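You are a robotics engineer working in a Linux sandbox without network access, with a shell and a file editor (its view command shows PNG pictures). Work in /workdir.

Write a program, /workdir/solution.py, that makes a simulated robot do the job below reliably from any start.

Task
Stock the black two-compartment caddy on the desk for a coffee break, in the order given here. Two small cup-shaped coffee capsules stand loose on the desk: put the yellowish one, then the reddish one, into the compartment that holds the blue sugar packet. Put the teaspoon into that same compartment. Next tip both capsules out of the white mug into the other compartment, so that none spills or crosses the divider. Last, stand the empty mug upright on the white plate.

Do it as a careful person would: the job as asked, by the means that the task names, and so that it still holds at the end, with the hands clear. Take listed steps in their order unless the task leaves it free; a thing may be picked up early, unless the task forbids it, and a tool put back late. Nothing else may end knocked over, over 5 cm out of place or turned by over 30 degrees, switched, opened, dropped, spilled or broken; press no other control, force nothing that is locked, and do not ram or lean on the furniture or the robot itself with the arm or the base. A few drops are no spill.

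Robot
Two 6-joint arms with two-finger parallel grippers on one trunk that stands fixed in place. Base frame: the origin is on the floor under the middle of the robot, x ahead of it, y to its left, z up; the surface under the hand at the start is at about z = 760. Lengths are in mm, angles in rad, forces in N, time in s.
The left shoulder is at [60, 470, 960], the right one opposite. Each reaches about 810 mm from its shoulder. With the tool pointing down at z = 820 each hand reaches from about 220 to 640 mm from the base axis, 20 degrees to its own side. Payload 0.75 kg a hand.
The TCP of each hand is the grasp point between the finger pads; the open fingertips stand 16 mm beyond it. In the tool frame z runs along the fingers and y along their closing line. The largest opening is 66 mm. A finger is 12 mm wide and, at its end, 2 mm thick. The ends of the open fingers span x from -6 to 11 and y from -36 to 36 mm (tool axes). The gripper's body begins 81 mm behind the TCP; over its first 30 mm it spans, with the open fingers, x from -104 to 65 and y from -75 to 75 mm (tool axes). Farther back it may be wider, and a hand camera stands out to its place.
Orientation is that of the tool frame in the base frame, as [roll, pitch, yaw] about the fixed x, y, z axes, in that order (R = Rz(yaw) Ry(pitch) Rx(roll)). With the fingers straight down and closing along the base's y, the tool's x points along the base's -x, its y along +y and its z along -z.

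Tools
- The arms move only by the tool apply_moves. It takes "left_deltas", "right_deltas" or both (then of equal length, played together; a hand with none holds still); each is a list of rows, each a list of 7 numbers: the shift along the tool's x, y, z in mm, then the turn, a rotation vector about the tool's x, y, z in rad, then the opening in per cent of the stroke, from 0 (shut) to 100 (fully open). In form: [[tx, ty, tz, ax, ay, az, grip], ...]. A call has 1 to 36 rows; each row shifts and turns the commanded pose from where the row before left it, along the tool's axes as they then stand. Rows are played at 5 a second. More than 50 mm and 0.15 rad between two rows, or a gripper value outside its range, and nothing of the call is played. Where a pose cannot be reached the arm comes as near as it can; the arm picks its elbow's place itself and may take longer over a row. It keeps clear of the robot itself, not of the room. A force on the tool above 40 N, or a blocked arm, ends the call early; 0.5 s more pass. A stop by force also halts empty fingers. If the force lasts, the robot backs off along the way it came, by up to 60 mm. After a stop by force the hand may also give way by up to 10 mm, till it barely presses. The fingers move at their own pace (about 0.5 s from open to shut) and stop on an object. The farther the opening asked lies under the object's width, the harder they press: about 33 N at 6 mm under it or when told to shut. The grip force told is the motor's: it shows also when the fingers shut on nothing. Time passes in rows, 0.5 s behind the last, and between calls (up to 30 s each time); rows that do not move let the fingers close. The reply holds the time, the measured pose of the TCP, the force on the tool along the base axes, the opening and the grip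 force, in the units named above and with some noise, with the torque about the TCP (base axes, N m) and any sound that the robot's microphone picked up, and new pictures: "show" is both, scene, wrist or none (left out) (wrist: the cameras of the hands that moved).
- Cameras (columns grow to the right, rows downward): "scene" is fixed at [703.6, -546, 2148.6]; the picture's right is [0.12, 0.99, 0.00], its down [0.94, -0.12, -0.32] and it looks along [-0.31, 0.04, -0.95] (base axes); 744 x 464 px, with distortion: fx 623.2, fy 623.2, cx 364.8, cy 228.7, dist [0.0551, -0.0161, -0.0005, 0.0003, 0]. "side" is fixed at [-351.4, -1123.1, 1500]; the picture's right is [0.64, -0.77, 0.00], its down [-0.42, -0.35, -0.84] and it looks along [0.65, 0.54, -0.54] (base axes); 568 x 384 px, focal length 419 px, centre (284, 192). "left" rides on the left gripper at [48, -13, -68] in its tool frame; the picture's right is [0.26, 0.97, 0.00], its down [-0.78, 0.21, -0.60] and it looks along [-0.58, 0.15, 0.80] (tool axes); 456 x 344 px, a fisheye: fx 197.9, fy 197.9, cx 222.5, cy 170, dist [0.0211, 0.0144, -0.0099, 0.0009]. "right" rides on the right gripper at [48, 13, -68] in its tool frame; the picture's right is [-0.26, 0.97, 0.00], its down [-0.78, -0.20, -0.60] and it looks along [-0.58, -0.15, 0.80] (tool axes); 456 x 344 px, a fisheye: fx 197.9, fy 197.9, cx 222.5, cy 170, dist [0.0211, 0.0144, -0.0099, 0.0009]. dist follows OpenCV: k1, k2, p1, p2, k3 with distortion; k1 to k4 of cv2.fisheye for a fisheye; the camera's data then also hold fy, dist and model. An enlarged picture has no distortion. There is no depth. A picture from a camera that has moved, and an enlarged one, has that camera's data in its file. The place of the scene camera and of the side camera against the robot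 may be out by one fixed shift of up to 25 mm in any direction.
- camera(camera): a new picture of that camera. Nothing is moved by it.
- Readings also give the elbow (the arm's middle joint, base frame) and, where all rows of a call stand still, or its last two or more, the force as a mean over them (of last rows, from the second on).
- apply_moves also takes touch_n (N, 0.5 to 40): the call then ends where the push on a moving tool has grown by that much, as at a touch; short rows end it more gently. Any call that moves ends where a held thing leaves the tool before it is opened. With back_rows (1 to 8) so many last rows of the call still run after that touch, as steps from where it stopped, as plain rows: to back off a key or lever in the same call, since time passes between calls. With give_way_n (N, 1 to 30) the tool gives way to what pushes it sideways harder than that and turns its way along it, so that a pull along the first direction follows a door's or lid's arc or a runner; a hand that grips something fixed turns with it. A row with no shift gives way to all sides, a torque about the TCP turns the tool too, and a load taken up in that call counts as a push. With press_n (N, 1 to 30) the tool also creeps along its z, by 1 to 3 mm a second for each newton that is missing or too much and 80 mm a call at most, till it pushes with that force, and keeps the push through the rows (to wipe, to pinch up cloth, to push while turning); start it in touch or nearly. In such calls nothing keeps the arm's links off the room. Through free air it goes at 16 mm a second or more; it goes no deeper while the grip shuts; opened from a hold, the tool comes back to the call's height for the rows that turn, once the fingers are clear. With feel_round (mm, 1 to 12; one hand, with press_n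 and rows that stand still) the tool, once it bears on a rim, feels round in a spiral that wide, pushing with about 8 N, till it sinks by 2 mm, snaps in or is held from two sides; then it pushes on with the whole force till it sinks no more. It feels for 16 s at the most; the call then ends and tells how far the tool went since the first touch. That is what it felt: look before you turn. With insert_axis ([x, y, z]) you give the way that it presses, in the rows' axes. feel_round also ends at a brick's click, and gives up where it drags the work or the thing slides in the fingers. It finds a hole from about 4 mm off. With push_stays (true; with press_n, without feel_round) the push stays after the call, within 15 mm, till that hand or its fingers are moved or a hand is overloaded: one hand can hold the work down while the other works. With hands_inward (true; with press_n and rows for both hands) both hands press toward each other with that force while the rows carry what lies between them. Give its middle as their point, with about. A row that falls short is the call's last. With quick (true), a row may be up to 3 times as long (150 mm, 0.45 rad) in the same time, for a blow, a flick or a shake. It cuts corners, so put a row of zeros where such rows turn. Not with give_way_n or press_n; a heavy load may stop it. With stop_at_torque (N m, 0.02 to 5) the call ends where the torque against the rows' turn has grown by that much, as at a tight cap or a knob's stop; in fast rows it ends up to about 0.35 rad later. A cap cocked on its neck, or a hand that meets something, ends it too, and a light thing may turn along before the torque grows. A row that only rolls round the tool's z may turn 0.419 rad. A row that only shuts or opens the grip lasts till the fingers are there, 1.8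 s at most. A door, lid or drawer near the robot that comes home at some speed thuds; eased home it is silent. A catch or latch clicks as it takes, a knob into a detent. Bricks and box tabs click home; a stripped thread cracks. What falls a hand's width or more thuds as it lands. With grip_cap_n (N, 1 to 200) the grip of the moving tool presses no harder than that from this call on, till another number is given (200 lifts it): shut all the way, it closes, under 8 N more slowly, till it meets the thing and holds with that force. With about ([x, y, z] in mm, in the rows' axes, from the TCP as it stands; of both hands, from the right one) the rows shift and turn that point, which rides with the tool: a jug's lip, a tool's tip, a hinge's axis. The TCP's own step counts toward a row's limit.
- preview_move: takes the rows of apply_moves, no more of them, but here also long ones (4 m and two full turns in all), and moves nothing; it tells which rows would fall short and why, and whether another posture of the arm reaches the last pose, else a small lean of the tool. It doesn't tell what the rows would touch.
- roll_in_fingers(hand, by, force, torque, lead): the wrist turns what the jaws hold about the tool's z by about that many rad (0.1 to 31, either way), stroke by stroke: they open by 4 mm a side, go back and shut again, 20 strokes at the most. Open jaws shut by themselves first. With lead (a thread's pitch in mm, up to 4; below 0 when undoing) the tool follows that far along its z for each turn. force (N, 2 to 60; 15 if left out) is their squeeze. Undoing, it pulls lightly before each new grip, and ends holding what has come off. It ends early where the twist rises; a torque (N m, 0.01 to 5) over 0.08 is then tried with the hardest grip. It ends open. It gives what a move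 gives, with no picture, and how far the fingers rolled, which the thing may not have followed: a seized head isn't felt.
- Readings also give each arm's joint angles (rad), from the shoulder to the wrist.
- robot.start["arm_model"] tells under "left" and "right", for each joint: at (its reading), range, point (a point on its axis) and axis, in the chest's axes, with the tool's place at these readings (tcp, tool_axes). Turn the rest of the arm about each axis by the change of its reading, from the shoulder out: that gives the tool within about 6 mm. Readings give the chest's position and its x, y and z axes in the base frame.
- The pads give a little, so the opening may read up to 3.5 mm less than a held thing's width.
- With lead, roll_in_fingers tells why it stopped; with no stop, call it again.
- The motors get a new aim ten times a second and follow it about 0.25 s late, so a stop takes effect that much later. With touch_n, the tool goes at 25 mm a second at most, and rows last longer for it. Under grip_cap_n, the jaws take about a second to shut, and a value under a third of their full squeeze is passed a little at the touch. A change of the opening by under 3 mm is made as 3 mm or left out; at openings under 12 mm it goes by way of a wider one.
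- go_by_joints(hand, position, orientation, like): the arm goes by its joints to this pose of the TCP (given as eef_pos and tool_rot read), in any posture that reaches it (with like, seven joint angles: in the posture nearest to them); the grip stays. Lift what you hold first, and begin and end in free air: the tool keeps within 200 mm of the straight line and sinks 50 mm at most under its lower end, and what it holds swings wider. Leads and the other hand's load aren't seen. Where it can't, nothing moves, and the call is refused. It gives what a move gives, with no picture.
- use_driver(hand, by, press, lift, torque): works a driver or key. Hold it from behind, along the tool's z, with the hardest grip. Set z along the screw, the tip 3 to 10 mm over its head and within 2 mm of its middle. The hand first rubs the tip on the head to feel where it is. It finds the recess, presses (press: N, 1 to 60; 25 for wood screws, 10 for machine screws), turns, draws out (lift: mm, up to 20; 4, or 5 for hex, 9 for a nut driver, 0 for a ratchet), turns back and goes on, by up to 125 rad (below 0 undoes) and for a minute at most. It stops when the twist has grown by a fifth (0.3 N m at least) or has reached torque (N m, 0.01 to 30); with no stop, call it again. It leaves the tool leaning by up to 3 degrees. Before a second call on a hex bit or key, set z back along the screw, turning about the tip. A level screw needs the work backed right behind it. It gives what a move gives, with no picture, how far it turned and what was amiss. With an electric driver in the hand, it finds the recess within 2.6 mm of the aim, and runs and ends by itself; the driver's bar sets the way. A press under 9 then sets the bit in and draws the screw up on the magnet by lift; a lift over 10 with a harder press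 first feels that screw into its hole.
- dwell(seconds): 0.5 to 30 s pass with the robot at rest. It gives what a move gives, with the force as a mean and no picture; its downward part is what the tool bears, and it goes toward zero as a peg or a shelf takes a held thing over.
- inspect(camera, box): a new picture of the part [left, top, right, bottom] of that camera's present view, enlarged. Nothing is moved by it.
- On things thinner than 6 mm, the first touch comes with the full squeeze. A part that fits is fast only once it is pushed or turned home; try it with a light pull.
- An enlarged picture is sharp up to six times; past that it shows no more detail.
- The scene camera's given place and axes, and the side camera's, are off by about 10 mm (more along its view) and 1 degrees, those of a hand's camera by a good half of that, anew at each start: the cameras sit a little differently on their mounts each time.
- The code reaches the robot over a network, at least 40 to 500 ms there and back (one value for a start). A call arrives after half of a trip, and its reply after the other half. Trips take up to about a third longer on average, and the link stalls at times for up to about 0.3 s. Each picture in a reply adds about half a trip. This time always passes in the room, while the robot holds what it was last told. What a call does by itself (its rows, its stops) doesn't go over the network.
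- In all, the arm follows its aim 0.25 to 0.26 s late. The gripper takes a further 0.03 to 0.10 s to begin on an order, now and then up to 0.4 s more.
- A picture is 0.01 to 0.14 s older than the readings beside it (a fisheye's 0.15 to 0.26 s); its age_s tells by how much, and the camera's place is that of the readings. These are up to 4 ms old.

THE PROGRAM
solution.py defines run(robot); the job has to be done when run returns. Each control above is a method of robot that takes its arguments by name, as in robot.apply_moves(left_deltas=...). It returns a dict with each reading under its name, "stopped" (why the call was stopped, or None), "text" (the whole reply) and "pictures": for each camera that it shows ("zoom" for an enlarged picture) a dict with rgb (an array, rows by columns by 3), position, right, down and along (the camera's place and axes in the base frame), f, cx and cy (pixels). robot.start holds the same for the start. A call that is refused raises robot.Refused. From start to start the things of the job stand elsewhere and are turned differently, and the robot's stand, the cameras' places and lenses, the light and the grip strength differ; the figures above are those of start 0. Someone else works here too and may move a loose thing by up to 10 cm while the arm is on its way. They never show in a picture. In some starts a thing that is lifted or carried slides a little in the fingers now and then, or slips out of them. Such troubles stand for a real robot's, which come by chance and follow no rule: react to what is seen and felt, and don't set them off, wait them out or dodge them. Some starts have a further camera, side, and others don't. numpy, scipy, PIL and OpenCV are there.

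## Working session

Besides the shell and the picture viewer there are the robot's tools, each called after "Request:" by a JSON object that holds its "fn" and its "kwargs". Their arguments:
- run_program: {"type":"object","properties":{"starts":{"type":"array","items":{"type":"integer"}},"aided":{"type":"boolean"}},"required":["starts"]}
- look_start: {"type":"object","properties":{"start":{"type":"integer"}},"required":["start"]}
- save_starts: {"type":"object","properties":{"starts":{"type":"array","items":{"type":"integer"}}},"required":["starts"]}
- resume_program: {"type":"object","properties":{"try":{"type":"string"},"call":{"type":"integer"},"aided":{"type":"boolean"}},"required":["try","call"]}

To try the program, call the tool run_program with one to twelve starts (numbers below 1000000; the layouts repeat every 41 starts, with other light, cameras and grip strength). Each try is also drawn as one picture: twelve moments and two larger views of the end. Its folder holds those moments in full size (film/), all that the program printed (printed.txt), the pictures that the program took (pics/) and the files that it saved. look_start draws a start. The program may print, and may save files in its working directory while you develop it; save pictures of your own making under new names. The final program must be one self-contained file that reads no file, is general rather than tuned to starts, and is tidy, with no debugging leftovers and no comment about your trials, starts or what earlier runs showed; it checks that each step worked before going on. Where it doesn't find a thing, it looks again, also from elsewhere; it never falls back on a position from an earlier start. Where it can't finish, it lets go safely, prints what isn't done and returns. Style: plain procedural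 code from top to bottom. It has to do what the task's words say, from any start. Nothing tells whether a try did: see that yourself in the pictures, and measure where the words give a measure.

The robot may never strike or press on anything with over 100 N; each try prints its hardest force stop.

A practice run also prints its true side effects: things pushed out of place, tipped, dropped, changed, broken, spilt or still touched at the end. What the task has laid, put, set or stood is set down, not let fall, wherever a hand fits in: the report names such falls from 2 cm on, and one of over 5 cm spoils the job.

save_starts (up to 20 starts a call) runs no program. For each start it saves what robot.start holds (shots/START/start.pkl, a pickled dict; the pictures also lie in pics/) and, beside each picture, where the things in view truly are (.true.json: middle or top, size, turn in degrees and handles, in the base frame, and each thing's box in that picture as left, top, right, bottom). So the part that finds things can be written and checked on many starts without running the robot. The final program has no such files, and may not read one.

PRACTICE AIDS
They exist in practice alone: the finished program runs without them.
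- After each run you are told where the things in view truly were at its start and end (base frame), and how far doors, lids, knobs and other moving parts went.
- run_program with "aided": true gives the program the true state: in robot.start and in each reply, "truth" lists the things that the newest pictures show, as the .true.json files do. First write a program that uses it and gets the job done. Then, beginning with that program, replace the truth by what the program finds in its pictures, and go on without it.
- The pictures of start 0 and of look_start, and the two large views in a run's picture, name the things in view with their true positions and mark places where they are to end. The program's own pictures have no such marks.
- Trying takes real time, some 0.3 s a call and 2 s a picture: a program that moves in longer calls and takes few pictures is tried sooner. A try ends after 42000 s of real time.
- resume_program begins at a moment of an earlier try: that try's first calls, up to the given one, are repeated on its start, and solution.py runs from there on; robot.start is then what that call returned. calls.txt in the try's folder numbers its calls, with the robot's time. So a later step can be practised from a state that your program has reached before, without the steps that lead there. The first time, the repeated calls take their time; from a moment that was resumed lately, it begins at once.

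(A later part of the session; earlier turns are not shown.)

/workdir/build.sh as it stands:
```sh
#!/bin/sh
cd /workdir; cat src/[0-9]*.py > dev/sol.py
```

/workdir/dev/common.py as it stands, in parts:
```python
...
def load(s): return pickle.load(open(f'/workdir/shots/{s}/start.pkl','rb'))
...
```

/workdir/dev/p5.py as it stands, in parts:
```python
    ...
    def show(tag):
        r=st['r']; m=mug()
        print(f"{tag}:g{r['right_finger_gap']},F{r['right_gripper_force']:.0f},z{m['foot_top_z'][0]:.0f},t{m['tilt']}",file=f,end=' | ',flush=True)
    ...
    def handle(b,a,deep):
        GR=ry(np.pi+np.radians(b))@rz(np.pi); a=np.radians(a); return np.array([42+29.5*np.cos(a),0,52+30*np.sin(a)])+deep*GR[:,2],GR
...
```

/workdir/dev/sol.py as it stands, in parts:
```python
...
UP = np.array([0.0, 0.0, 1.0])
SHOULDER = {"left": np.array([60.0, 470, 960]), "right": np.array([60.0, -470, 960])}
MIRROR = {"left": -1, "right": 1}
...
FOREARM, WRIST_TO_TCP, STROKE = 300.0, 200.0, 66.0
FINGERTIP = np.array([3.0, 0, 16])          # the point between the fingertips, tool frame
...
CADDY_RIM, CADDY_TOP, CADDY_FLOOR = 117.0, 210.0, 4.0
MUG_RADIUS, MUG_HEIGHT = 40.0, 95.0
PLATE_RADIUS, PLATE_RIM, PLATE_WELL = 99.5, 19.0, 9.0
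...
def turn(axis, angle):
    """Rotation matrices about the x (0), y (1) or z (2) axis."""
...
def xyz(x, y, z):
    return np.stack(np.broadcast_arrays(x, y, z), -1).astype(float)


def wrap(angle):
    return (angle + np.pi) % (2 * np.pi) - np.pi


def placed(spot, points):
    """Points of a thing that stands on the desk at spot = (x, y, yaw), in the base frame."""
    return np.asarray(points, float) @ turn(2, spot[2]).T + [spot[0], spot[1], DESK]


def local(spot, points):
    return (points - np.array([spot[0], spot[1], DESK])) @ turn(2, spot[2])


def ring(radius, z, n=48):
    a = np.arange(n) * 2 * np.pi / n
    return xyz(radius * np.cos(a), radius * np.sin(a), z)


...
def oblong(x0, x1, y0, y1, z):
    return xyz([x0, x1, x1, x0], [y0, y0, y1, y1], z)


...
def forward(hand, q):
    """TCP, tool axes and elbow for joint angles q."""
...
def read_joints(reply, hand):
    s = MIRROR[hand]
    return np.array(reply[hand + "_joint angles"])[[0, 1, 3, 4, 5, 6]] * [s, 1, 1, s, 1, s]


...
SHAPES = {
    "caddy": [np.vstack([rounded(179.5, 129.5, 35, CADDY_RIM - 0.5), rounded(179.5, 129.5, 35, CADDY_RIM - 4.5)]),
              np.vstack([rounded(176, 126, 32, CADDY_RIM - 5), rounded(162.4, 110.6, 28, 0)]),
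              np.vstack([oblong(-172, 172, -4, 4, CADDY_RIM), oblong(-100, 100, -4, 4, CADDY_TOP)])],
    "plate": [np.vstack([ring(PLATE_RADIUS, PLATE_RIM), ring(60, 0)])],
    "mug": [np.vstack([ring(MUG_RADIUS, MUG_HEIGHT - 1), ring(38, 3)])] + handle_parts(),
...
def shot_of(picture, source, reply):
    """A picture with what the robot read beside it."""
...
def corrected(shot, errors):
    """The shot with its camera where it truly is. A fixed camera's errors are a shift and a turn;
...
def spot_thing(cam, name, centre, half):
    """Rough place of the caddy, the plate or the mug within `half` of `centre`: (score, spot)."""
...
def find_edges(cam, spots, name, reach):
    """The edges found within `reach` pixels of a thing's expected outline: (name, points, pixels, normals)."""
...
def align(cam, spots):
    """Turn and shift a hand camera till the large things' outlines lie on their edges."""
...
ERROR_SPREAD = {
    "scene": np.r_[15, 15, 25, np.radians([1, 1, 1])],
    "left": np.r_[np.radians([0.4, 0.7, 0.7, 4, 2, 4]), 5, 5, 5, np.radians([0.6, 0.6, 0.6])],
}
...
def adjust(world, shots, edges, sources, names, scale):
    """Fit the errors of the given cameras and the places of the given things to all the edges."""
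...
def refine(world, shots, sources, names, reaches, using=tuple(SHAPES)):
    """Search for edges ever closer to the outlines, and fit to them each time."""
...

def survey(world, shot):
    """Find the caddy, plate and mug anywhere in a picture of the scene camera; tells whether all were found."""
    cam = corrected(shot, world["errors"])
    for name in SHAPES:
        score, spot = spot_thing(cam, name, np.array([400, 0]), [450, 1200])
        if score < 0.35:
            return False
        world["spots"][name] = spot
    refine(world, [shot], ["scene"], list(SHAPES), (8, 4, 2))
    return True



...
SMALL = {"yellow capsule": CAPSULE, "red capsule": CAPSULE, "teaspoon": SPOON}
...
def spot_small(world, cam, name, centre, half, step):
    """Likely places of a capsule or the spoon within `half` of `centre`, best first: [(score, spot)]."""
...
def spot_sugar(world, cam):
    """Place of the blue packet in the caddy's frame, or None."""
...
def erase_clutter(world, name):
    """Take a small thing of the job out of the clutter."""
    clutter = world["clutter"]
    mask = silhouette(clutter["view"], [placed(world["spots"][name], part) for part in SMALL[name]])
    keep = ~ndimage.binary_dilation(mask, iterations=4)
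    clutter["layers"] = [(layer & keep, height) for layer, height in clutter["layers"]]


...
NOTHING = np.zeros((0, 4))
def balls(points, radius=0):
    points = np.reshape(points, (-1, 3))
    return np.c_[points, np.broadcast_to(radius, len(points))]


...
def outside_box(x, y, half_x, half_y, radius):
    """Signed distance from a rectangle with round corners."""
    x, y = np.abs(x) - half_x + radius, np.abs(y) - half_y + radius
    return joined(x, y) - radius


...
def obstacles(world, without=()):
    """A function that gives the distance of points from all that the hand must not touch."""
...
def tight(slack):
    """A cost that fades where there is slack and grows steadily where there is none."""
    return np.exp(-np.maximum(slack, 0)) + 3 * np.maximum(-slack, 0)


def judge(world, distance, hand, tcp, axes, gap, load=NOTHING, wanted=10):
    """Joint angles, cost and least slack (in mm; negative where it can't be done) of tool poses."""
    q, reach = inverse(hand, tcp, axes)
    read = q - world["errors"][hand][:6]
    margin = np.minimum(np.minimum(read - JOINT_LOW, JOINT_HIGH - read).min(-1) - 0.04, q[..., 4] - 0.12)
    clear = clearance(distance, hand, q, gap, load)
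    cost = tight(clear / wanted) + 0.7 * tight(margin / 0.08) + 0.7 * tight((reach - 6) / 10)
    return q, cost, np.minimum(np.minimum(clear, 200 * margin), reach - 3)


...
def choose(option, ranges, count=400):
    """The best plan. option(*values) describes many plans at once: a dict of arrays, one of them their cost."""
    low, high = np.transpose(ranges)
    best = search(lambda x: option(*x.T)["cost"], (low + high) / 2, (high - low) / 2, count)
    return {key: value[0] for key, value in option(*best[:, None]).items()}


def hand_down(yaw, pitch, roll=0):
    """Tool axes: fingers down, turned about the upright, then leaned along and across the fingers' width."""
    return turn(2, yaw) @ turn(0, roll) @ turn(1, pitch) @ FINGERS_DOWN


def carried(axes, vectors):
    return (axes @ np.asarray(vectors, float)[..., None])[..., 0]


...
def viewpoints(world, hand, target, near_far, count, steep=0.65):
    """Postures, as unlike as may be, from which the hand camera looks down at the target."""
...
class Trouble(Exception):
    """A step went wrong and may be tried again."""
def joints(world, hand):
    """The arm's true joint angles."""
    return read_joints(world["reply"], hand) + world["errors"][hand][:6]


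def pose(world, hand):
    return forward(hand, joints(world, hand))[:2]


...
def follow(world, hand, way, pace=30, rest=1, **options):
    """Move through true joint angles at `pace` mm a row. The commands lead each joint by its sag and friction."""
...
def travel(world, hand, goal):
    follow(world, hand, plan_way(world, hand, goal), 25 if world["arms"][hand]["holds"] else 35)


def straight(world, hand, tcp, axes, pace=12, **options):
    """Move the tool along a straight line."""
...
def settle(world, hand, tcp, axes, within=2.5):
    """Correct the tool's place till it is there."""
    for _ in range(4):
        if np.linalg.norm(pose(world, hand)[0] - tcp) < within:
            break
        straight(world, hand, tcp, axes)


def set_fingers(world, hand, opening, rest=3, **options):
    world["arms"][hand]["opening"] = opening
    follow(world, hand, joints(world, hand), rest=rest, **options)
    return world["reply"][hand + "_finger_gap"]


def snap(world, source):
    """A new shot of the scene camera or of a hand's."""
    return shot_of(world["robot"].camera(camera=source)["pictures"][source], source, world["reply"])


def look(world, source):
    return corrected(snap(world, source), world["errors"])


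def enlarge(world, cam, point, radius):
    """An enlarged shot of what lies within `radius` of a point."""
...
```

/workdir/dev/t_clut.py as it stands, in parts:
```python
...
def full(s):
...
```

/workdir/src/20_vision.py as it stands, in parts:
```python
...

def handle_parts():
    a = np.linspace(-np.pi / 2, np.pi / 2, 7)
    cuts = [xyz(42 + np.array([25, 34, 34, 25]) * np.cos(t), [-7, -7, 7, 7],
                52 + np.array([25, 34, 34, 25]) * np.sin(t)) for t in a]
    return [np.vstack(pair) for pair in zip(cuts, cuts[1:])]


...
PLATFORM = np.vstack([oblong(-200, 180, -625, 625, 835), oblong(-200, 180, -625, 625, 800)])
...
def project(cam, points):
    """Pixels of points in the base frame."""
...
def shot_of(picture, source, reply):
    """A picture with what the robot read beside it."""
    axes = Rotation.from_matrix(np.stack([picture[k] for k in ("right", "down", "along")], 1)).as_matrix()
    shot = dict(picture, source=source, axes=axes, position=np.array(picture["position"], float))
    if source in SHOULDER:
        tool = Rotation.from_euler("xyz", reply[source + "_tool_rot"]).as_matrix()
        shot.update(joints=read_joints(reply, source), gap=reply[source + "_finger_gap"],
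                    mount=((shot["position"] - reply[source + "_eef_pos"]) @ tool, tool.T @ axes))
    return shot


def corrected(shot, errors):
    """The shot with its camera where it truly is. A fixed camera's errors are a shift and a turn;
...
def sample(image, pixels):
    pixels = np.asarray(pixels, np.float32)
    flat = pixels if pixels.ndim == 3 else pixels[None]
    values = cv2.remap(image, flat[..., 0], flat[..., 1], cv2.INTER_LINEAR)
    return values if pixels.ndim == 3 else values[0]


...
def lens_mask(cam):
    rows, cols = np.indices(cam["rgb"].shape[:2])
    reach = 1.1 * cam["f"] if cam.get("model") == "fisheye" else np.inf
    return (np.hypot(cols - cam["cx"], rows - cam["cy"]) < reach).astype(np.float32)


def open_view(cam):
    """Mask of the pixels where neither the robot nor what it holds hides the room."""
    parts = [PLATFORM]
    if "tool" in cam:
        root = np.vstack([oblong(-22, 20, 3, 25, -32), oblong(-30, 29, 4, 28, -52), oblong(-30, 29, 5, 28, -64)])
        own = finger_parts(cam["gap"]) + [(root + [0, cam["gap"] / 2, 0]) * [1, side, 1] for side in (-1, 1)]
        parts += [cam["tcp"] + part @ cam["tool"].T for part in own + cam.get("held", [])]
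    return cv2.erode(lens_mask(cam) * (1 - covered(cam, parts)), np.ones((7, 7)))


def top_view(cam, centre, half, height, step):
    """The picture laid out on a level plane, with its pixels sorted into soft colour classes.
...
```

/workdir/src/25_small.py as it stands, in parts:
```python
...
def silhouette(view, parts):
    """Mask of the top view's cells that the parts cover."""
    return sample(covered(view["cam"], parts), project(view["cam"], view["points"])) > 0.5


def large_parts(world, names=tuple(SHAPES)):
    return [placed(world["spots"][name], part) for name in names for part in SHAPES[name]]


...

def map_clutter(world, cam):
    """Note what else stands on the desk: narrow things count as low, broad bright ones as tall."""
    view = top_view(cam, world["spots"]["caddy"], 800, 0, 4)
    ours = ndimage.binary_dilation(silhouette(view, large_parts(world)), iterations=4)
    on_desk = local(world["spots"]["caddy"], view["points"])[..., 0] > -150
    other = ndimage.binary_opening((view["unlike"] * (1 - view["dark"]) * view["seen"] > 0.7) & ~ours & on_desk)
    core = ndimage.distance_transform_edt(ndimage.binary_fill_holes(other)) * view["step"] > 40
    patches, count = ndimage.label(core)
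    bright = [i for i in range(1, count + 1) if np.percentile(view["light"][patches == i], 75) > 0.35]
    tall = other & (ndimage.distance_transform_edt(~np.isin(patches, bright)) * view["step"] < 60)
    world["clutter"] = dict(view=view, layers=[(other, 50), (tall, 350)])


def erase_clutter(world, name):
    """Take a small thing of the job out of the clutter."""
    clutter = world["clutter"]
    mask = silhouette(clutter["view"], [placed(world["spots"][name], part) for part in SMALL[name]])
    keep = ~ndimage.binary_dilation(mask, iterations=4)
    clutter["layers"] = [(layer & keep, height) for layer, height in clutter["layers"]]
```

View /workdir/pics/t.png

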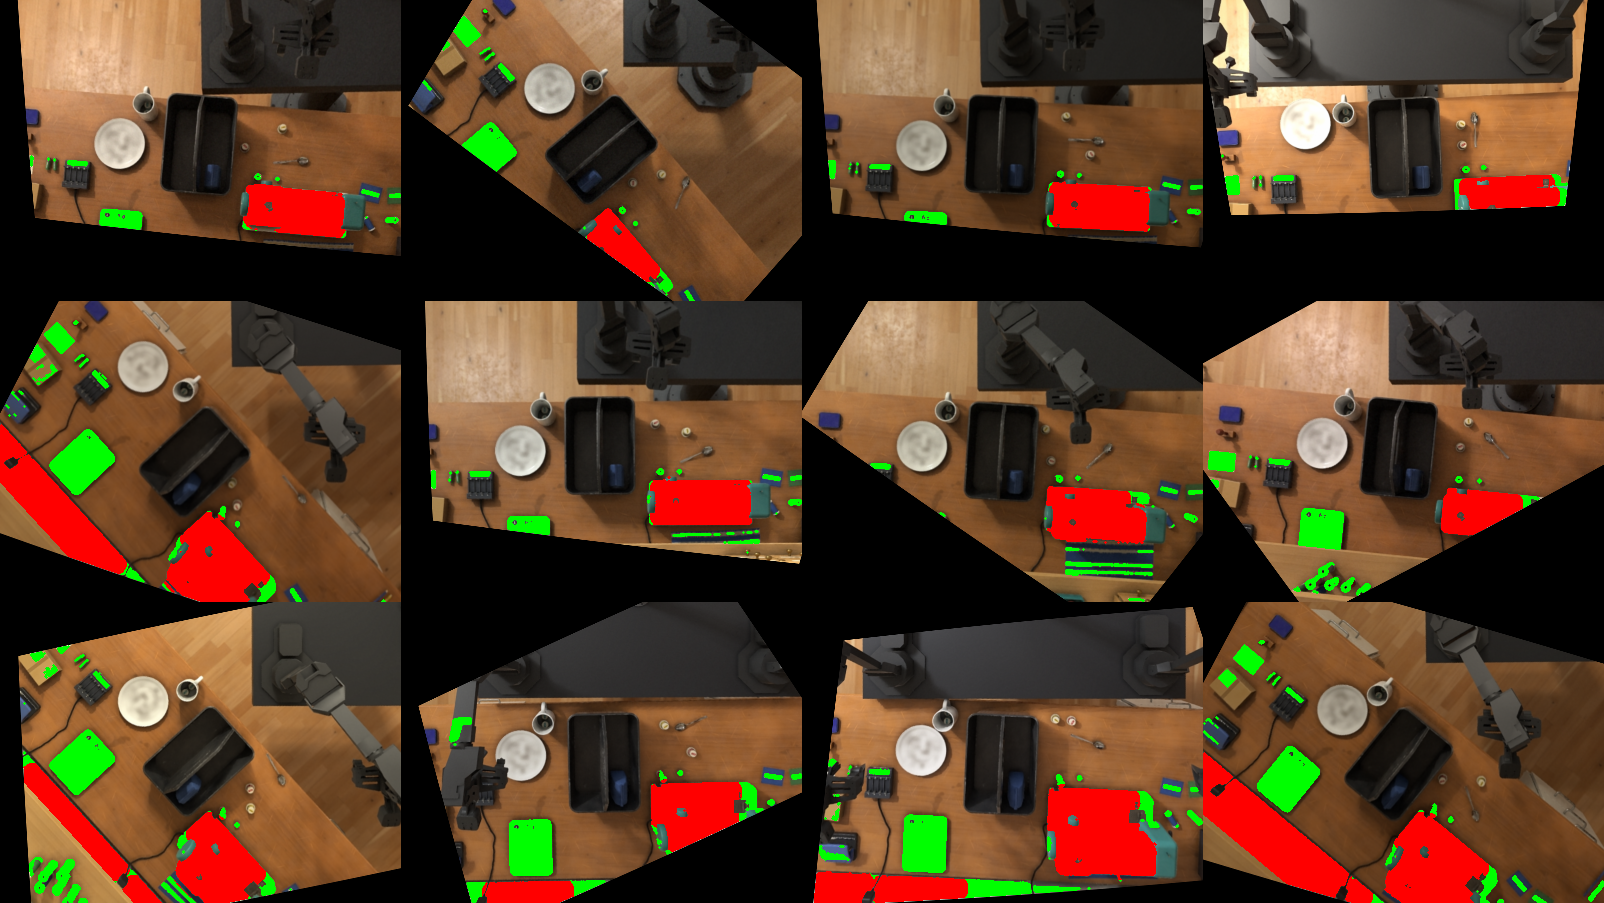

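```bash
cd /workdir && python3 - <<'E'
s=open('src/20_vision.py').read()
s=s.replace('''                    mount=((shot["position"] - reply[source + "_eef_pos"]) @ tool, tool.T @ axes))
    return shot
''','''                    mount=((shot["position"] - reply[source + "_eef_pos"]) @ tool, tool.T @ axes))
    else:
        shot["arms"] = [part for hand in SHOULDER for part in arm_parts(hand, read_joints(reply, hand))]
    return shot
''')
s=s.replace('''def handle_parts():''','''def arm_parts(hand, q):
    """Rough upper arm, forearm and hand, base frame."""
    tcp, axes, elbow = forward(hand, q)
    ball = np.vstack([ring(30, -30, 6), ring(42, 0, 8), ring(30, 30, 6)])
    links = [SHOULDER[hand] + ball, elbow + ball, tcp - WRIST_TO_TCP * axes[:, 2] + ball]
    gripper = np.vstack([oblong(-5, 10, -38, 38, 16), oblong(-25, 25, -78, 78, -95), oblong(-110, 65, -25, 25, -110)])
    return [np.vstack(pair) for pair in zip(links, links[1:] + [tcp + gripper @ axes.T])]


def handle_parts():''')
s=s.replace("    parts = [PLATFORM]\n",'    parts = [PLATFORM] + cam.get("arms", [])\n')
open('src/20_vision.py','w').write(s)
s=open('src/25_small.py').read()
a=s.index('def map_clutter');b=s.index('def erase_clutter')
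s=s[:a]+'''def map_clutter(world, cam):
    """Note what else stands on the desk. Narrow things count as low; broad bright ones count as tall,
    and so does the back of the desk where the picture doesn't show it."""
    view = top_view(cam, world["spots"]["caddy"], 800, 0, 4)
    ours = ndimage.binary_dilation(silhouette(view, large_parts(world)), iterations=4)
    back = local(world["spots"]["caddy"], view["points"])[..., 0]
    unknown = (sample(lens_mask(cam), project(cam, view["points"])) < 1) & (back > 120)
    other = ndimage.binary_opening((view["unlike"] * (1 - view["dark"]) * view["seen"] > 0.7) & ~ours & (back > -150))
    solid = ndimage.binary_fill_holes(other | ndimage.binary_dilation(unknown, iterations=4))
    patches, count = ndimage.label(other & (ndimage.distance_transform_edt(solid) * view["step"] > 40))
    bright = [i for i in range(1, count + 1) if np.percentile(view["light"][patches == i], 75) > 0.35]
    tall = other & (ndimage.distance_transform_edt(~np.isin(patches, bright)) * view["step"] < 60)
    tall = ndimage.binary_dilation(tall, iterations=4) | unknown & ~ndimage.binary_dilation(ours, iterations=12)
    world["clutter"] = dict(view=view, layers=[(other, 50), (tall, 350)])


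'''+s[b:]
open('src/25_small.py','w').write(s)
E
cat > src/32_grasp.py <<'E'

# ---------------------------------------------------------------- planning grasps, releases and the pour

HOVER = 70.0                                # how far the hand backs off along its fingers
CAPSULE_BALLS = np.vstack([balls(ring(16, 1, 8), 1), balls([0, 0, 15], 13)])
SPOON_BALLS = np.vstack([balls(xyz(np.arange(-66, 30, 12), 0, np.linspace(3, 12, 8)), 3),
                         balls(ring(1, 9, 8) * [22, 13, 1] + [46, 0, 0], 1), balls([46, 0, 6], 6)])
MUG_BALLS = np.vstack([balls(ring(38, z, 18), 2) for z in (2, 32, 62, 93)]
                      + [balls([part.mean(0) for part in handle_parts()], 8)])


def in_hand(body, spot, tcp, axes):
    """The balls of a thing that stands at `spot`, in the frame of the tool that takes it."""
    points = (placed(spot, body[:, :3]) - tcp[..., None, :]) @ axes
    return np.concatenate([points, np.broadcast_to(body[:, 3:], points.shape[:-1] + (1,))], -1)


def judge_dip(world, distance, hand, tcp, axes, out, gap, load=NOTHING):
    """A plan for a pose that is entered straight from `out` away."""
    q, cost, slack = judge(world, distance, hand, tcp + np.array([0, 0.4, 1])[:, None, None] * out, axes, gap, load)
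    return dict(hand=np.full(len(tcp), hand), tcp=tcp, axes=axes, above=tcp + out, entry=q[-1],
                cost=cost.max(0) + 0.2 * cost.mean(0), slack=slack.min(0))


def plan_capsule_grasp(world, hand, name, like=None):
    spot, distance = world["spots"][name], obstacles(world, [name, "desk"])

    def option(yaw, pitch, roll):
        axes = hand_down(yaw, pitch, roll)
        tcp = placed(spot, [0, 0, 13]) - carried(axes, FINGERTIP - [0, 0, 5])
        plan = judge_dip(world, distance, hand, tcp, axes, -HOVER * axes[..., 2], 60)
        plan["cost"] += 0.6 * pitch ** 2 + 4 * roll ** 2 + 0.01 * plan["entry"][:, 5] ** 2
        return dict(plan, values=np.c_[yaw, pitch, roll])

    return choose(option, [(-np.pi, np.pi), (-0.9, 0.9), (-0.2, 0.2)] if like is None else np.c_[like, like])


def plan_capsule_release(world, hand, name, load):
    """Where the held capsule stands on the floor of the sugar's compartment."""
    caddy, distance, side = world["spots"]["caddy"], obstacles(world, [name, "desk"]), np.sign(world["sugar"][1])

    def option(u, v, yaw, pitch, roll, drop):
        axes = hand_down(yaw, pitch, roll)
        points = load[:, :3] @ np.swapaxes(axes, 1, 2)
        tcp = placed(caddy, xyz(u, side * v, CADDY_FLOOR + drop))
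        tcp -= xyz(*points[..., :2].mean(1).T, (points[..., 2] - load[:, 3]).min(1))
        plan = judge_dip(world, distance, hand, tcp, axes, (CADDY_RIM + 25) * UP, 46, load)
        plan["cost"] += drop / 25 + 0.5 * (pitch ** 2 + roll ** 2)
        return plan

    return choose(option, [(-140, 140), (25, 95), (-np.pi, np.pi), (-0.25, 0.25), (-0.25, 0.25), (0, 12)], 1200)


def plan_spoon_grasp(world, hand, name, like=None):
    spot, distance = world["spots"][name], obstacles(world, [name, "desk"])

    def option(flip, skew, pitch, roll, at):
        axes = hand_down(spot[2] + skew, pitch, roll) @ turn(2, np.pi * (flip > 0))
        tcp = placed(spot, xyz(at, 0, 8)) - carried(axes, FINGERTIP - xyz(0, 0, 6 - 6 * np.abs(pitch)))
        plan = judge_dip(world, distance, hand, tcp, axes, -HOVER * axes[..., 2], 40)
        plan["cost"] += 1.2 * (pitch + 0.18) ** 2 + 2 * roll ** 2 + 3 * skew ** 2 + ((at + 14) / 35) ** 2
        return dict(plan, values=np.c_[flip, skew, pitch, roll, at])

    return choose(option, [(-1, 1), (-0.4, 0.4), (-0.7, 0.6), (-0.7, 0.7), (-30, 5)] if like is None else np.c_[like, like])


def plan_spoon_release(world, hand, name, load):
    """Where the held spoon is as near the floor of the sugar's compartment as the hand can bring it."""
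    caddy, distance, side = world["spots"]["caddy"], obstacles(world, [name, "desk"]), np.sign(world["sugar"][1])

    def option(u, v, flip, yaw, pitch, roll, drop):
        axes = hand_down(caddy[2] + yaw, pitch, roll) @ turn(2, np.pi * (flip > 0))
        points = load[:, :3] @ np.swapaxes(axes, 1, 2)
        heights = points[..., 2] - load[:, 3]
        tcp = placed(caddy, xyz(u, side * v, CADDY_FLOOR + drop - heights.min(1)))
        plan = judge_dip(world, distance, hand, tcp, axes, (CADDY_RIM + 25) * UP, 20, load)
        fall = drop + heights.mean(1) - heights.min(1)
        plan["cost"] += fall / 25
        return dict(plan, fall=fall)

    return choose(option, [(-140, 140), (40, 100), (-1, 1), (-0.7, 0.7), (-0.5, 0.5), (-0.2, 0.2), (0, 30)], 1200)


def rim_grasp(spot, around, flip, lean):
    """Tool pose with the fingers on both sides of the mug's wall, `around` from its handle."""
    axes = hand_down(spot[2] + around + np.pi / 2, lean) @ turn(2, np.pi * (flip > 0))
    pinch = placed(spot, xyz(38 * np.cos(around), 38 * np.sin(around), MUG_HEIGHT - 12))
    return pinch - carried(axes, [1, 0, 0]), axes


def stand_option(world, distance, hand, grasp, yaw, x, y):
    """The mug, taken at its spot with the given tool pose, turned by `yaw` and stood on the plate."""
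    mug, (tcp, axes) = world["spots"]["mug"], grasp
    goal = placed(world["spots"]["plate"], xyz(x, y, PLATE_WELL)) + carried(turn(2, yaw), tcp - placed(mug, [0, 0, 0]))
    tool = turn(2, yaw) @ axes
    plan = judge_dip(world, distance, hand, goal, tool, -50 * tool[..., 2], 30, in_hand(MUG_BALLS, mug, tcp, axes))
    plan["cost"] += (x ** 2 + y ** 2) / 25 ** 2 + 0.02 * yaw ** 2
    return plan


def pour_option(world, distance, hand, grasp, tilts, heading, twist, u, v, z):
    """The mug, taken at its spot with the given tool pose, tipped over its lip at (u, v, z) of the caddy,
    the fingers on top."""
    mug, caddy, (tcp, axes) = world["spots"]["mug"], world["spots"]["caddy"], grasp
    side, tilts = -np.sign(world["sugar"][1]), np.array(tilts)[:, None]
    middle = placed(mug, [0, 0, MUG_HEIGHT])
    facing = np.arctan2(middle[1] - tcp[..., 1], middle[0] - tcp[..., 0]) + twist
    lip = middle + carried(turn(2, facing), [MUG_RADIUS, 0, 0])
    tipped = turn(2, caddy[2] + heading) @ turn(1, tilts) @ turn(2, -facing)
    goal = placed(caddy, xyz(u, side * v, z + MUG_HEIGHT * np.maximum(np.cos(tilts), 0))) + carried(tipped, tcp - lip)
    q, cost, slack = judge(world, distance, hand, goal, tipped @ axes, 4, in_hand(MUG_BALLS, mug, tcp, axes), 14)
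    flight = 500 * np.sqrt(2 * np.maximum(z + 15 - CADDY_RIM, 0) / 9810)
    margin = np.min([-outside_box(u + far * np.cos(heading), v + side * far * np.sin(heading) - 60, 170, 56, 30) - 17
                     for far in (15, 10 + flight)], 0)
    jump = np.abs(np.diff(q, axis=0)).max((0, 2))
    cost = cost.max(0) + 0.3 * cost.mean(0) + 2 * tight(margin / 15) + (z - 140) / 100 + tight((1.3 - jump) / 0.15)
    return dict(q=np.swapaxes(q, 0, 1), cost=cost, slack=np.minimum(slack.min(0), margin), margin=margin,
                values=np.c_[heading, twist, u, v, z])


POUR_RANGES = [(0, 2 * np.pi), (-0.4, 0.4), (-130, 150), (25, 115), (125, 260)]
POUR_TILTS = np.radians([60, 85, 110, 135])
STAND_RANGES = [(-np.pi, np.pi), (-15, 15), (-15, 15)]


def plan_mug_grasp(world, hand):
    """A grasp of the mug's rim from which it can be both tipped out and stood on the plate."""
    mug, plans = world["spots"]["mug"], []
    distance = obstacles(world, ["mug", "desk", "plate"])
    for flip in (-1, 1):
        def option(around, lean, *stand):
            tcp, axes = rim_grasp(mug, around, flip, lean)
            plan = judge_dip(world, distance, hand, tcp, axes, -HOVER * axes[..., 2], 40)
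            end = stand_option(world, distance, hand, (tcp, axes), *stand)
            plan["cost"] += end["cost"] + 2 * lean ** 2 + tight((0.9 - np.abs(np.abs(around) - 1.4)) / 0.15)
            return dict(plan, slack=np.minimum(plan["slack"], end["slack"]), values=xyz(around, flip, lean))

        plan = choose(option, [(-2.4, 2.4), (-0.6, 0.6), *STAND_RANGES])
        pour = choose(lambda *x: pour_option(world, distance, hand, (plan["tcp"], plan["axes"]), POUR_TILTS, *x),
                      POUR_RANGES)
        plans.append(dict(plan, cost=plan["cost"] + pour["cost"], slack=min(plan["slack"], pour["slack"]), pour=pour))
    return min(plans, key=lambda p: p["cost"])

E
./build.sh; cd dev; cat > t_plan.py <<'E'
from t_clut import *
from multiprocessing import Pool
def one(s):
    w=full(s);c=w['spots']['caddy'];o='%d'%s;t=time.time();I=lambda a:np.round(a).astype(int).tolist()
    if 'small' in sys.argv:
      for n in S.SMALL:
        g,r,B=(S.plan_spoon_grasp,S.plan_spoon_release,S.SPOON_BALLS) if n=='teaspoon' else (S.plan_capsule_grasp,S.plan_capsule_release,S.CAPSULE_BALLS)
        h='left' if c[1]>-300 else 'right'
        p=g(w,h,n);load=S.in_hand(B,w['spots'][n],p['tcp'],p['axes']);q=r(w,h,n,load)
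        at=(q['tcp']+load[:,:3]@q['axes'].T).mean(0);w['spots'][n]=np.r_[at[:2],0]
        tl=lambda a:np.degrees(np.arccos(-a[2,2]))
        o+=' | g%d t%d r%d t%d y%d %s'%(p['slack'],tl(p['axes']),q['slack'],tl(q['axes']),np.degrees(S.wrap(np.arctan2(q['axes'][1,0],q['axes'][0,0])-c[2])),I(S.local(c,at)))
    else:
        p=S.plan_mug_grasp(w,'right');q=p['pour']
        o+=' %.2f s%d %s pour s%d m%d %s %s %s %s'%(p['cost'],p['slack'],I(np.degrees(p['values'])),q['slack'],q['margin'],I(np.degrees(q['values'][:2])),I(q['values'][2:]),I(np.degrees(q['q'][0,3:])),I(np.degrees(q['q'][-1])))
    return o+' %.1fs'%(time.time()-t)
if __name__=='__main__':
  for o in Pool(2).imap(one,[0,1,3,4,6,9,12,14,17,20,27,31,33,35,40]): print(o)
E
export OMP_NUM_THREADS=1; python3 t_plan.py small; python3 t_plan.py
```

```text
0 | g37 t0 r10 t11 y-102 [-34, 52, 9] | g33 t15 r9 t5 y-96 [-92, 69, 12] | g30 t6 r4 t7 y-179 [-32, 73, 34] 2.9s
1 | g37 t3 r9 t7 y-104 [-40, 58, 10] | g20 t12 r10 t17 y-101 [-110, 52, 13] | g29 t18 r0 t16 y2 [-102, 79, 13] 2.8s
3 | g23 t9 r9 t3 y-86 [-56, 73, 10] | g31 t12 r8 t12 y-80 [-118, 62, 13] | g32 t9 r0 t9 y-147 [2, 75, 21] 2.5s
4 | g18 t16 r10 t1 y-91 [-51, 77, 11] | g20 t35 r10 t13 y-99 [-115, 60, 17] | g31 t17 r5 t9 y0 [-22, 72, 33] 2.5s
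6 | g32 t18 r11 t12 y-104 [-74, 46, 15] | g26 t21 r8 t3 y-94 [-48, 83, 13] | g31 t4 r0 t13 y-147 [4, 70, 22] 2.6s
9 | g37 t7 r9 t13 y-82 [-83, 46, 13] | g36 t4 r4 t13 y-93 [-58, 76, 11] | g31 t6 r5 t17 y179 [-99, 71, 36] 2.5s
12 | g37 t0 r9 t10 y-94 [-89, 76, 9] | g30 t14 r9 t10 y-89 [-23, 77, 13] | g26 t20 r4 t15 y-176 [-103, 66, 36] 2.6s
14 | g36 t6 r10 t12 y-104 [-69, 59, 9] | g29 t19 r8 t14 y-93 [-13, 78, 13] | g19 t36 r2 t22 y0 [-98, 70, 28] 2.6s
17 | g32 t11 r9 t10 y-101 [-66, 66, 10] | g36 t12 r8 t15 y-91 [-128, 63, 13] | g26 t33 r4 t9 y2 [-8, 77, 27] 2.9s
20 | g9 t17 r10 t12 y-105 [-107, 58, 14] | g33 t19 r9 t3 y-90 [-39, 68, 12] | g31 t10 r-1 t13 y-3 [-49, 94, 13] 2.8s
27 | g36 t14 r9 t6 y-85 [-57, 75, 10] | g33 t12 r8 t12 y-90 [-120, 84, 12] | g32 t10 r1 t12 y-141 [-2, 69, 22] 2.7s
31 | g37 t0 r10 t9 y-102 [-79, 60, 9] | g37 t2 r9 t7 y-89 [-19, 81, 13] | g30 t13 r4 t13 y-179 [-100, 77, 30] 2.7s
33 | g30 t19 r10 t12 y-104 [-89, 55, 14] | g37 t0 r10 t13 y-104 [-29, 45, 11] | g32 t9 r0 t6 y-179 [-31, 85, 15] 2.6s
35 | g37 t1 r10 t12 y-105 [-85, 52, 10] | g16 t19 r9 t10 y-90 [-23, 77, 13] | g26 t16 r2 t27 y-19 [-101, 64, 31] 2.7s
40 | g35 t6 r8 t18 y-88 [-58, 54, 12] | g36 t10 r1 t15 y-106 [-109, 49, 13] | g31 t7 r0 t12 y177 [-42, 87, 13] 2.6s
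0 1.83 s29 [70, 57, -2] pour s29 m30 [191, 4] [120, 48, 260] [52, 47, 28] [-41, 28, 120, 145, 111, -64] 1.3s
1 1.95 s25 [81, -57, 0] pour s25 m27 [165, -1] [-29, 76, 260] [-54, 46, -21] [-14, 23, 132, -143, 116, 69] 1.2s
3 1.62 s26 [80, -57, -1] pour s26 m37 [181, 11] [-16, 59, 260] [-55, 59, -7] [65, 34, 106, -139, 109, 66] 1.2s
4 2.09 s14 [79, -57, 0] pour s14 m23 [159, -7] [-36, 79, 244] [-54, 44, -27] [-21, 29, 123, -145, 114, 62] 1.3s
6 2.09 s21 [81, 57, 0] pour s21 m21 [204, 4] [141, 37, 260] [50, 45, 30] [-26, 28, 119, 148, 109, -64] 1.2s
9 1.83 s21 [80, -57, 0] pour s21 m38 [181, 8] [8, 60, 259] [-56, 51, -9] [58, 24, 129, -139, 117, 75] 1.3s
12 2.32 s17 [93, 57, -1] pour s17 m17 [210, 22] [-43, 32, 259] [53, 43, 45] [-66, 23, 132, 146, 116, -51] 1.2s
14 2.41 s8 [80, -57, 0] pour s8 m19 [156, 8] [-50, 81, 230] [-59, 45, -5] [-24, 29, 132, -139, 121, 82] 1.2s
17 2.42 s13 [93, 57, -3] pour s13 m13 [218, -4] [74, 25, 255] [47, 53, 28] [-45, 38, 100, 147, 102, -67] 1.3s
20 2.10 s22 [82, 57, -1] pour s22 m22 [203, 5] [42, 38, 260] [53, 46, 28] [-20, 26, 125, 145, 113, -64] 1.3s
27 1.63 s27 [80, -57, 0] pour s27 m34 [177, 5] [-19, 65, 259] [-53, 58, -15] [61, 36, 104, -141, 108, 61] 1.3s
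31 1.86 s28 [76, 57, -20] pour s32 m32 [180, -15] [-24, 66, 241] [50, 54, 20] [-69, 28, 119, 137, 105, -95] 1.2s
33 2.09 s20 [83, 57, -1] pour s20 m20 [205, 15] [142, 35, 260] [52, 49, 40] [-27, 31, 113, 146, 108, -49] 1.3s
35 2.31 s10 [80, -57, 0] pour s10 m22 [158, -5] [-45, 82, 233] [-59, 46, -18] [-20, 29, 128, -138, 120, 66] 1.3s
40 1.79 s22 [79, -57, 0] pour s22 m38 [180, 11] [10, 60, 260] [-55, 50, -7] [55, 25, 128, -140, 116, 78] 1.3s
```

```bash
cd /workdir && python3 - <<'E'
s=open('src/20_vision.py').read()
s=s.replace('np.r_[np.radians([0.4, 0.7, 0.7, 4, 2, 4]), 5, 5, 5,','np.r_[np.radians([1.2, 0.7, 0.7, 4, 2, 4]), 6, 6, 6,')
a=s.index('def survey')
s=s[:a]+'''def survey(world, shot, names, sources):
    """Find large things anywhere in a shot of the scene camera; tells whether all were found."""
    cam = corrected(shot, world["errors"])
    for name in names:
        score, spot = spot_thing(cam, name, np.array([400, 0]), [450, 1200])
        if score < 0.35:
            return False
        world["spots"][name] = spot
    refine(world, [shot], sources, names, (8, 4, 2), names)
    return True

'''
open('src/20_vision.py','w').write(s)
s=open('src/30_plan.py').read()
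s=s.replace("cost = tight(clear / wanted) + 0.7 * tight(margin / 0.08)","cost = tight(clear / wanted) + 2 * tight(clear / 3) + 0.7 * tight(margin / 0.08)")
open('src/30_plan.py','w').write(s)
s=open('src/32_grasp.py').read()
s=s.replace("heading, twist, u, v, z):","heading, twist, u, v, z, rise):")
s=s.replace('''    goal = placed(caddy, xyz(u, side * v, z + MUG_HEIGHT * np.maximum(np.cos(tilts), 0))) + carried(tipped, tcp - lip)
''','''    height = z + MUG_HEIGHT * np.maximum(np.cos(tilts), 0) + rise * np.maximum(-np.cos(tilts), 0)
    goal = placed(caddy, xyz(u, side * v, height)) + carried(tipped, tcp - lip)
''')
s=s.replace("np.maximum(z + 15 - CADDY_RIM, 0)","(z + rise / 2 + 15 - CADDY_RIM)").replace("(z - 140) / 100 + tight","(z + rise / 2) / 60 + tight")
s=s.replace("np.c_[heading, twist, u, v, z]","np.c_[heading, twist, u, v, z, rise]").replace("(125, 260)]","(125, 220), (0, 180)]").replace("[60, 85, 110, 135]","[60, 90, 110, 130]")
open('src/32_grasp.py','w').write(s)
E
cat > src/40_task.py <<'E'

# ---------------------------------------------------------------- getting one's bearings

def park(world, hand, aside=1.4):
    """Fold the arm and swing it away from the caddy."""
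    towards = world["spots"]["caddy"][:2] - SHOULDER[hand][:2] if "caddy" in world["spots"] else [1, 0]
    bearing = np.clip(np.arctan2(towards[1], towards[0]) - MIRROR[hand] * aside, -2.2, 2.2)
    goal = np.array([bearing, -0.35, 1.65, 0, 1.8, 0])
    if np.abs(joints(world, hand) - goal).max() > 0.1:
        travel(world, hand, goal) if "clutter" in world else follow(world, hand, np.linspace(joints(world, hand), goal))


def make_room(world, hand):
    for other in world["hands"]:
        if other != hand:
            park(world, other)


def calibrate(world, overview):
    """Look at the caddy from several postures to learn where the hands and cameras truly are."""
    spots = world["spots"]
    shots = [overview]
    for hand in world["hands"]:
        make_room(world, hand)
        target = placed(spots["caddy"], [0, 0, 60])
        if np.linalg.norm(spots["plate"][:2] - SHOULDER[hand][:2]) < 700:
            target = 0.6 * target + 0.4 * placed(spots["plate"], [0, 0, 0])
        postures = viewpoints(world, hand, target, (330, 480), 7)
        while postures:
            postures.sort(key=lambda q: np.abs(q - joints(world, hand)).max())
            travel(world, hand, postures.pop(0))
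            shots.append(snap(world, hand))
    cams = [corrected(shot, world["errors"]) for shot in shots]
    cams[1:] = [align(cam, spots) for cam in cams[1:]]
    sources = ["scene"] + world["hands"]
    adjust(world, shots, [[find_edges(cam, spots, name, 3) for name in SHAPES] for cam in cams], sources, list(SHAPES), 5)
    refine(world, shots, sources, list(SHAPES), (6, 3, 2))
    world["shots"] = shots


def get_bearings(world):
    shot = shot_of(world["reply"]["pictures"]["scene"], "scene", world["reply"])
    if not survey(world, shot, list(SHAPES), ["scene"]):
        raise Trouble("not found")
    map_clutter(world, corrected(shot, world["errors"]))
    world["hands"] = [hand for hand in ("right", "left")
                      if np.linalg.norm(world["spots"]["caddy"][:2] - SHOULDER[hand][:2]) < 780]
    calibrate(world, shot)
    cam = corrected(shot, world["errors"])
    map_clutter(world, cam)
    world["sugar"] = spot_sugar(world, cam)
    for name in SMALL:
        world["spots"][name] = spot_small(world, cam, name, world["spots"]["caddy"], [450, 700], 2.5)[0][1]
        erase_clutter(world, name)


# ---------------------------------------------------------------- the steps

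def take_small(world, name):
    spoon, spots = name == "teaspoon", world["spots"]
    plan_grasp, plan_release, body = ((plan_spoon_grasp, plan_spoon_release, SPOON_BALLS) if spoon else
                                      (plan_capsule_grasp, plan_capsule_release, CAPSULE_BALLS))
    plans = [plan_grasp(world, hand, name) for hand in world["hands"]]
    if len(plans) > 1:
        for plan in plans:
            load = in_hand(body, spots[name], plan["tcp"], plan["axes"])
            plan["cost"] += plan_release(world, plan["hand"], name, load)["cost"]
    plan = min(plans, key=lambda p: p["cost"])
    hand = str(plan["hand"])
    arm = world["arms"][hand]
    make_room(world, hand)
    arm["opening"] = STROKE
    travel(world, hand, plan["entry"])
    cam = corrected(enlarge(world, look(world, hand), placed(spots[name], [0, 0, 10]), 110), world["errors"])
    score, spots[name] = spot_small(world, cam, name, spots[name], 35, 0.7)[0]
    plan = plan_grasp(world, hand, name, plan["values"])
    tcp, axes = plan["tcp"], plan["axes"]
    arm["opening"] = 30 if spoon else 58
    raised = tcp + UP * abs(axes[2, 1]) * (arm["opening"] - (8 if spoon else 30)) / 2
    straight(world, hand, raised - 30 * axes[:, 2], axes)
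    straight(world, hand, raised, axes, 8)
    settle(world, hand, raised, axes)
    look(world, hand)
    arm["opening"] = 0
    straight(world, hand, tcp, axes, 3, rest=6, grip_cap_n=200 if spoon else 10)
    arm.update(holds=name, load=in_hand(body, spots[name], *pose(world, hand)))
    straight(world, hand, plan["above"], axes)
    look(world, hand)
    plan = plan_release(world, hand, name, arm["load"])
    travel(world, hand, plan["entry"])
    look(world, hand)
    tcp, axes = plan["tcp"], plan["axes"]
    straight(world, hand, tcp + 35 * UP, axes, 18)
    settle(world, hand, tcp + 33 * UP, axes, 4)
    straight(world, hand, tcp, axes, 8)
    settle(world, hand, tcp, axes, 4)
    set_fingers(world, hand, 22 if spoon else 46)
    spots[name] = np.r_[(tcp + arm["load"][:, :3] @ axes.T).mean(0)[:2], spots["caddy"][2]]
    arm.update(holds=None, load=NOTHING)
    straight(world, hand, plan["above"], axes, 20)
    look(world, hand)


def empty_mug(world):
    spots, hand = world["spots"], "right"
    arm = world["arms"][hand]
    make_room(world, hand)
    plan = plan_mug_grasp(world, hand)
    arm["opening"] = STROKE
    travel(world, hand, plan["entry"])
    refine(world, [snap(world, hand)], [], ["mug"], (12, 6, 3), ["mug"])
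    tcp, axes = rim_grasp(spots["mug"], *plan["values"])
    arm["opening"] = 40
    straight(world, hand, tcp - 40 * axes[:, 2], axes)
    straight(world, hand, tcp, axes, 10)
    settle(world, hand, tcp, axes)
    set_fingers(world, hand, 0, 5, grip_cap_n=200)
    grasp = pose(world, hand)
    arm.update(holds="mug", load=in_hand(MUG_BALLS, spots["mug"], *grasp), upright=UP @ grasp[1])
    straight(world, hand, tcp + 50 * UP, axes, 8)
    look(world, hand)
    distance = obstacles(world, ["mug", "desk", "plate"])
    values = choose(lambda *x: pour_option(world, distance, hand, grasp, POUR_TILTS, *x), POUR_RANGES, 800)["values"]
    tilts = np.arange(60, 131, 5)
    way = pour_option(world, distance, hand, grasp, np.radians(tilts), *values[:, None])["q"][0]
    travel(world, hand, way[0])
    for low, high in ((60, 85), (90, 100), (105, 105), (110, 110), (115, 115), (120, 120), (125, 125), (130, 130)):
        follow(world, hand, way[(tilts >= low) & (tilts <= high)], 12, 3)
        look(world, hand)
    follow(world, hand, way[::-1], 20)
    look(world, hand)
    plan = choose(lambda *x: stand_option(world, distance, hand, grasp, *x), STAND_RANGES)
    tcp, axes = plan["tcp"], plan["axes"]
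    travel(world, hand, plan["entry"])
    look(world, hand)
    straight(world, hand, tcp + 15 * UP, axes, 8)
    straight(world, hand, tcp - 8 * UP, axes, 4)
    set_fingers(world, hand, 30)
    arm.update(holds=None, load=NOTHING, upright=None)
    straight(world, hand, tcp - HOVER * axes[:, 2], axes)
    spots["mug"] = spots["plate"].copy()
    park(world, hand)
    enlarge(world, look(world, "scene"), placed(spots["caddy"], [0, 0, 50]), 220)


def run(robot):
    world = dict(robot=robot, reply=robot.start, spots={}, hands=[],
                 errors={source: 0 * spread for source, spread in ERROR_SPREAD.items()},
                 arms={hand: dict(command=read_joints(robot.start, hand), play=np.zeros(6), opening=STROKE,
                                  holds=None, load=NOTHING, upright=None) for hand in SHOULDER})
    get_bearings(world)
    for name in SMALL:
        take_small(world, name)
    empty_mug(world)
E
cat > dev/wrap.py <<'E'


# ======== development logging ========
import pickle, inspect as _insp, traceback, copy, sys as _sys
np.set_printoptions(precision=2, suppress=True, linewidth=220)
_LOG = dict(calls=[], shots=[]); _F = open('log.txt', 'w'); _W = {}
def _say(*a): print(*a, file=_F, flush=True)
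def _I(a): return np.round(a).astype(int).tolist()
def _state():
    w = _W.get('w', {}); return copy.deepcopy({k: w[k] for k in ('errors', 'spots', 'arms', 'sugar', 'hands') if k in w})
class _Spy:
    def __init__(s, r): s.r = r; s.start = r.start; s.Refused = r.Refused; s.n = 0
    def __getattr__(s, k):
        def f(**kw):
            st = []; fr = _sys._getframe(1)
            while fr:
                if 'world' in fr.f_locals: _W['w'] = fr.f_locals['world']; st.append('%s:%d' % (fr.f_code.co_name, fr.f_lineno))
                fr = fr.f_back
            r = getattr(s.r, k)(**kw); s.n += 1; w = _W['w']
            st = [x for x in st if not x.startswith(('follow', 'run', 'snap', '_'))][:2]
            _LOG['calls'].append(dict(n=s.n, k=k, st=st, kw={a: b for a, b in kw.items() if 'deltas' not in a}, reply=r, state=_state()))
            o = '%d %s' % (s.n, '<'.join(st))
            for h in SHOULDER:
                if h + '_deltas' in kw:
                    p, R, _ = forward(h, read_joints(r, h) + w['errors'][h][:6])
                    o += ' %s t%.0f rows%d at%s gap%.1f/%.0fN F%s' % (h[0], r['time'], len(kw[h + '_deltas']), _I(local(w['spots'].get('caddy', np.zeros(3)), p)), r[h + '_finger_gap'], r[h + '_gripper_force'], _I(r[h + '_wrist_force']))
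            for a in r:
                if 'sound' in a or 'heard' in a: o += ' [%s: %s]' % (a, r[a])
            if r['stopped']: o += ' STOP ' + r['stopped']
            _say(o)
            return r
        return f
def _trace(name, show):
    old = globals().get(name)
    if old is None: return
    def _new(*a, **k):
        r = old(*a, **k)
        try: _say('   ', name, show(r, *a))
        except Exception as e: _say('   ', name, 'showfail', e)
        return r
    globals()[name] = _new
for _n in ('plan_capsule_grasp', 'plan_spoon_grasp', 'plan_capsule_release', 'plan_spoon_release', 'plan_mug_grasp', 'plan_pour', 'plan_stand'):
    _trace(_n, lambda r, w, *a: 'cost %.2f slack %.0f %s %s' % (r['cost'], r['slack'], _I(local(w['spots']['caddy'], r['tcp'])) if 'tcp' in r else '', r.get('values', r.get('fall', ''))))
_trace('spot_small', lambda r, w, cam, name, c, *a: (name, cam['source'], [(round(s, 2), _I(local(w['spots']['caddy'], np.r_[p[:2], 0])[:2])) for s, p in r[:2]]))
_trace('calibrate', lambda r, w, *a: [(np.degrees(e[:6]), e[6:9], np.degrees(e[9:])) for e in (w['errors'][h] for h in w['hands'])])
_trace('agreement', lambda r, w, s, n: (s['source'], n, np.round(r, 2)))
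_run = run
def run(robot):
    try: _run(_Spy(robot))
    except Exception: _say(traceback.format_exc()); print(traceback.format_exc()[-400:])
    finally:
        _LOG.update(start=robot.start, end=_state()); pickle.dump(_LOG, open('log.pkl', 'wb'))
E
cat > build.sh <<'E'
#!/bin/sh
# ./build.sh        -> dev/sol.py and a logging solution.py;  ./build.sh final -> plain solution.py
cd /workdir; cat src/[0-9]*.py > dev/sol.py
if [ "$1" = final ]; then cp dev/sol.py solution.py; else cat dev/sol.py dev/wrap.py > solution.py; fi
python3 -m py_compile solution.py
E
./build.sh
```

```text
(no output)
```

Request:
{"fn": "run_program", "kwargs": {"starts": [2], "aided": true}}

```text
start 2: the program ran to its end; ended at 216 s after 98 calls; force stops 0; side effects: none; picture: runs/011_start2/film.png
truly, at the start (base frame, mm): coffee capsule middle [297.0, -270.0, 773.0], turned -148.0 degrees; caddy top [430.0, -468.0, 764.0], turned 177.0 degrees; coffee capsule middle [450.0, -176.0, 773.0], turned -143.0 degrees; teaspoon middle [391.0, -193.0, 767.0], turned 86.0 degrees; coffee mug middle [255.0, -736.0, 807.0], turned 177.0 degrees; caddy top [423.0, -584.0, 764.0], turned 177.0 degrees; coffee capsule middle [290.0, -738.0, 780.0], turned 177.0 degrees; coffee capsule middle [256.0, -736.0, 780.0], turned 177.0 degrees; used plate middle [407.0, -845.0, 770.0], turned 177.0 degrees; sharpener crank middle [377.0, 485.0, 801.0], turned to 0.0 degrees (shut 0.0, open 360.0); shavings drawer middle [366.0, 540.0, 780.0], slid to 0.0 (shut 0.0, open 60.0); blunt pencil middle [382.0, 408.0, 763.0], turned 177.0 degrees; blunt pencil middle [381.0, 383.0, 763.0], turned 176.0 degrees; stitch selector middle [576.0, -288.0, 965.0], turned to 0.0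 degrees (shut 0.0, open 70.0)
truly, at the end (base frame, mm): coffee capsule middle [353.0, -465.0, 777.0], turned -120.0 degrees; caddy top [430.0, -468.0, 764.0], turned 177.0 degrees; coffee capsule middle [408.0, -446.0, 777.0], turned 124.0 degrees; teaspoon middle [356.0, -451.0, 785.0], turned -180.0 degrees; coffee mug middle [395.0, -847.0, 814.0], turned 169.0 degrees; caddy top [423.0, -584.0, 764.0], turned 177.0 degrees; coffee capsule middle [464.0, -623.0, 777.0], turned 135.0 degrees; coffee capsule middle [362.0, -580.0, 777.0], turned -93.0 degrees; used plate middle [407.0, -845.0, 770.0], turned 177.0 degrees; sharpener crank middle [377.0, 485.0, 801.0], turned to 0.0 degrees (shut 0.0, open 360.0); shavings drawer middle [366.0, 540.0, 780.0], slid to 0.0 (shut 0.0, open 60.0); blunt pencil middle [382.0, 408.0, 763.0], turned 177.0 degrees; blunt pencil middle [381.0, 383.0, 763.0], turned 176.0 degrees
truly, parts that move: sharpener crank turns from 0 (shut) to 360 (open) degrees: 0 at the start, 0 to 0 on the way, 0 at the end; shavings drawer slides from 0 (shut) to 60 (open) mm: 0 at the start, 0 to 0 on the way, 0 at the end; stitch selector turns from 0 (shut) to 70 (open) degrees: 0 at the start, 0 to 0 on the way, 0 at the end; handwheel turns from 0 (shut) to 360 (open) degrees: -0 at the start, -0 to -0 on the way, -0 at the end; winder spindle turns from 0 (shut) to 360 (open) degrees: 0 at the start, 0 to 0 on the way, 0 at the end; sewing speed dial turns from 0 (shut) to 70 (open) degrees: 0 at the start, 0 to 0 on the way, 0 at the end; charger contact 2 slides from 0 (shut) to 4 (open) mm: -0 at the start, -0 to -0 on the way, -0 at the end; charger contact 1 slides from 0 (shut) to 4 (open) mm: -0 at the start, -0 to -0 on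 the way, -0 at the end
```

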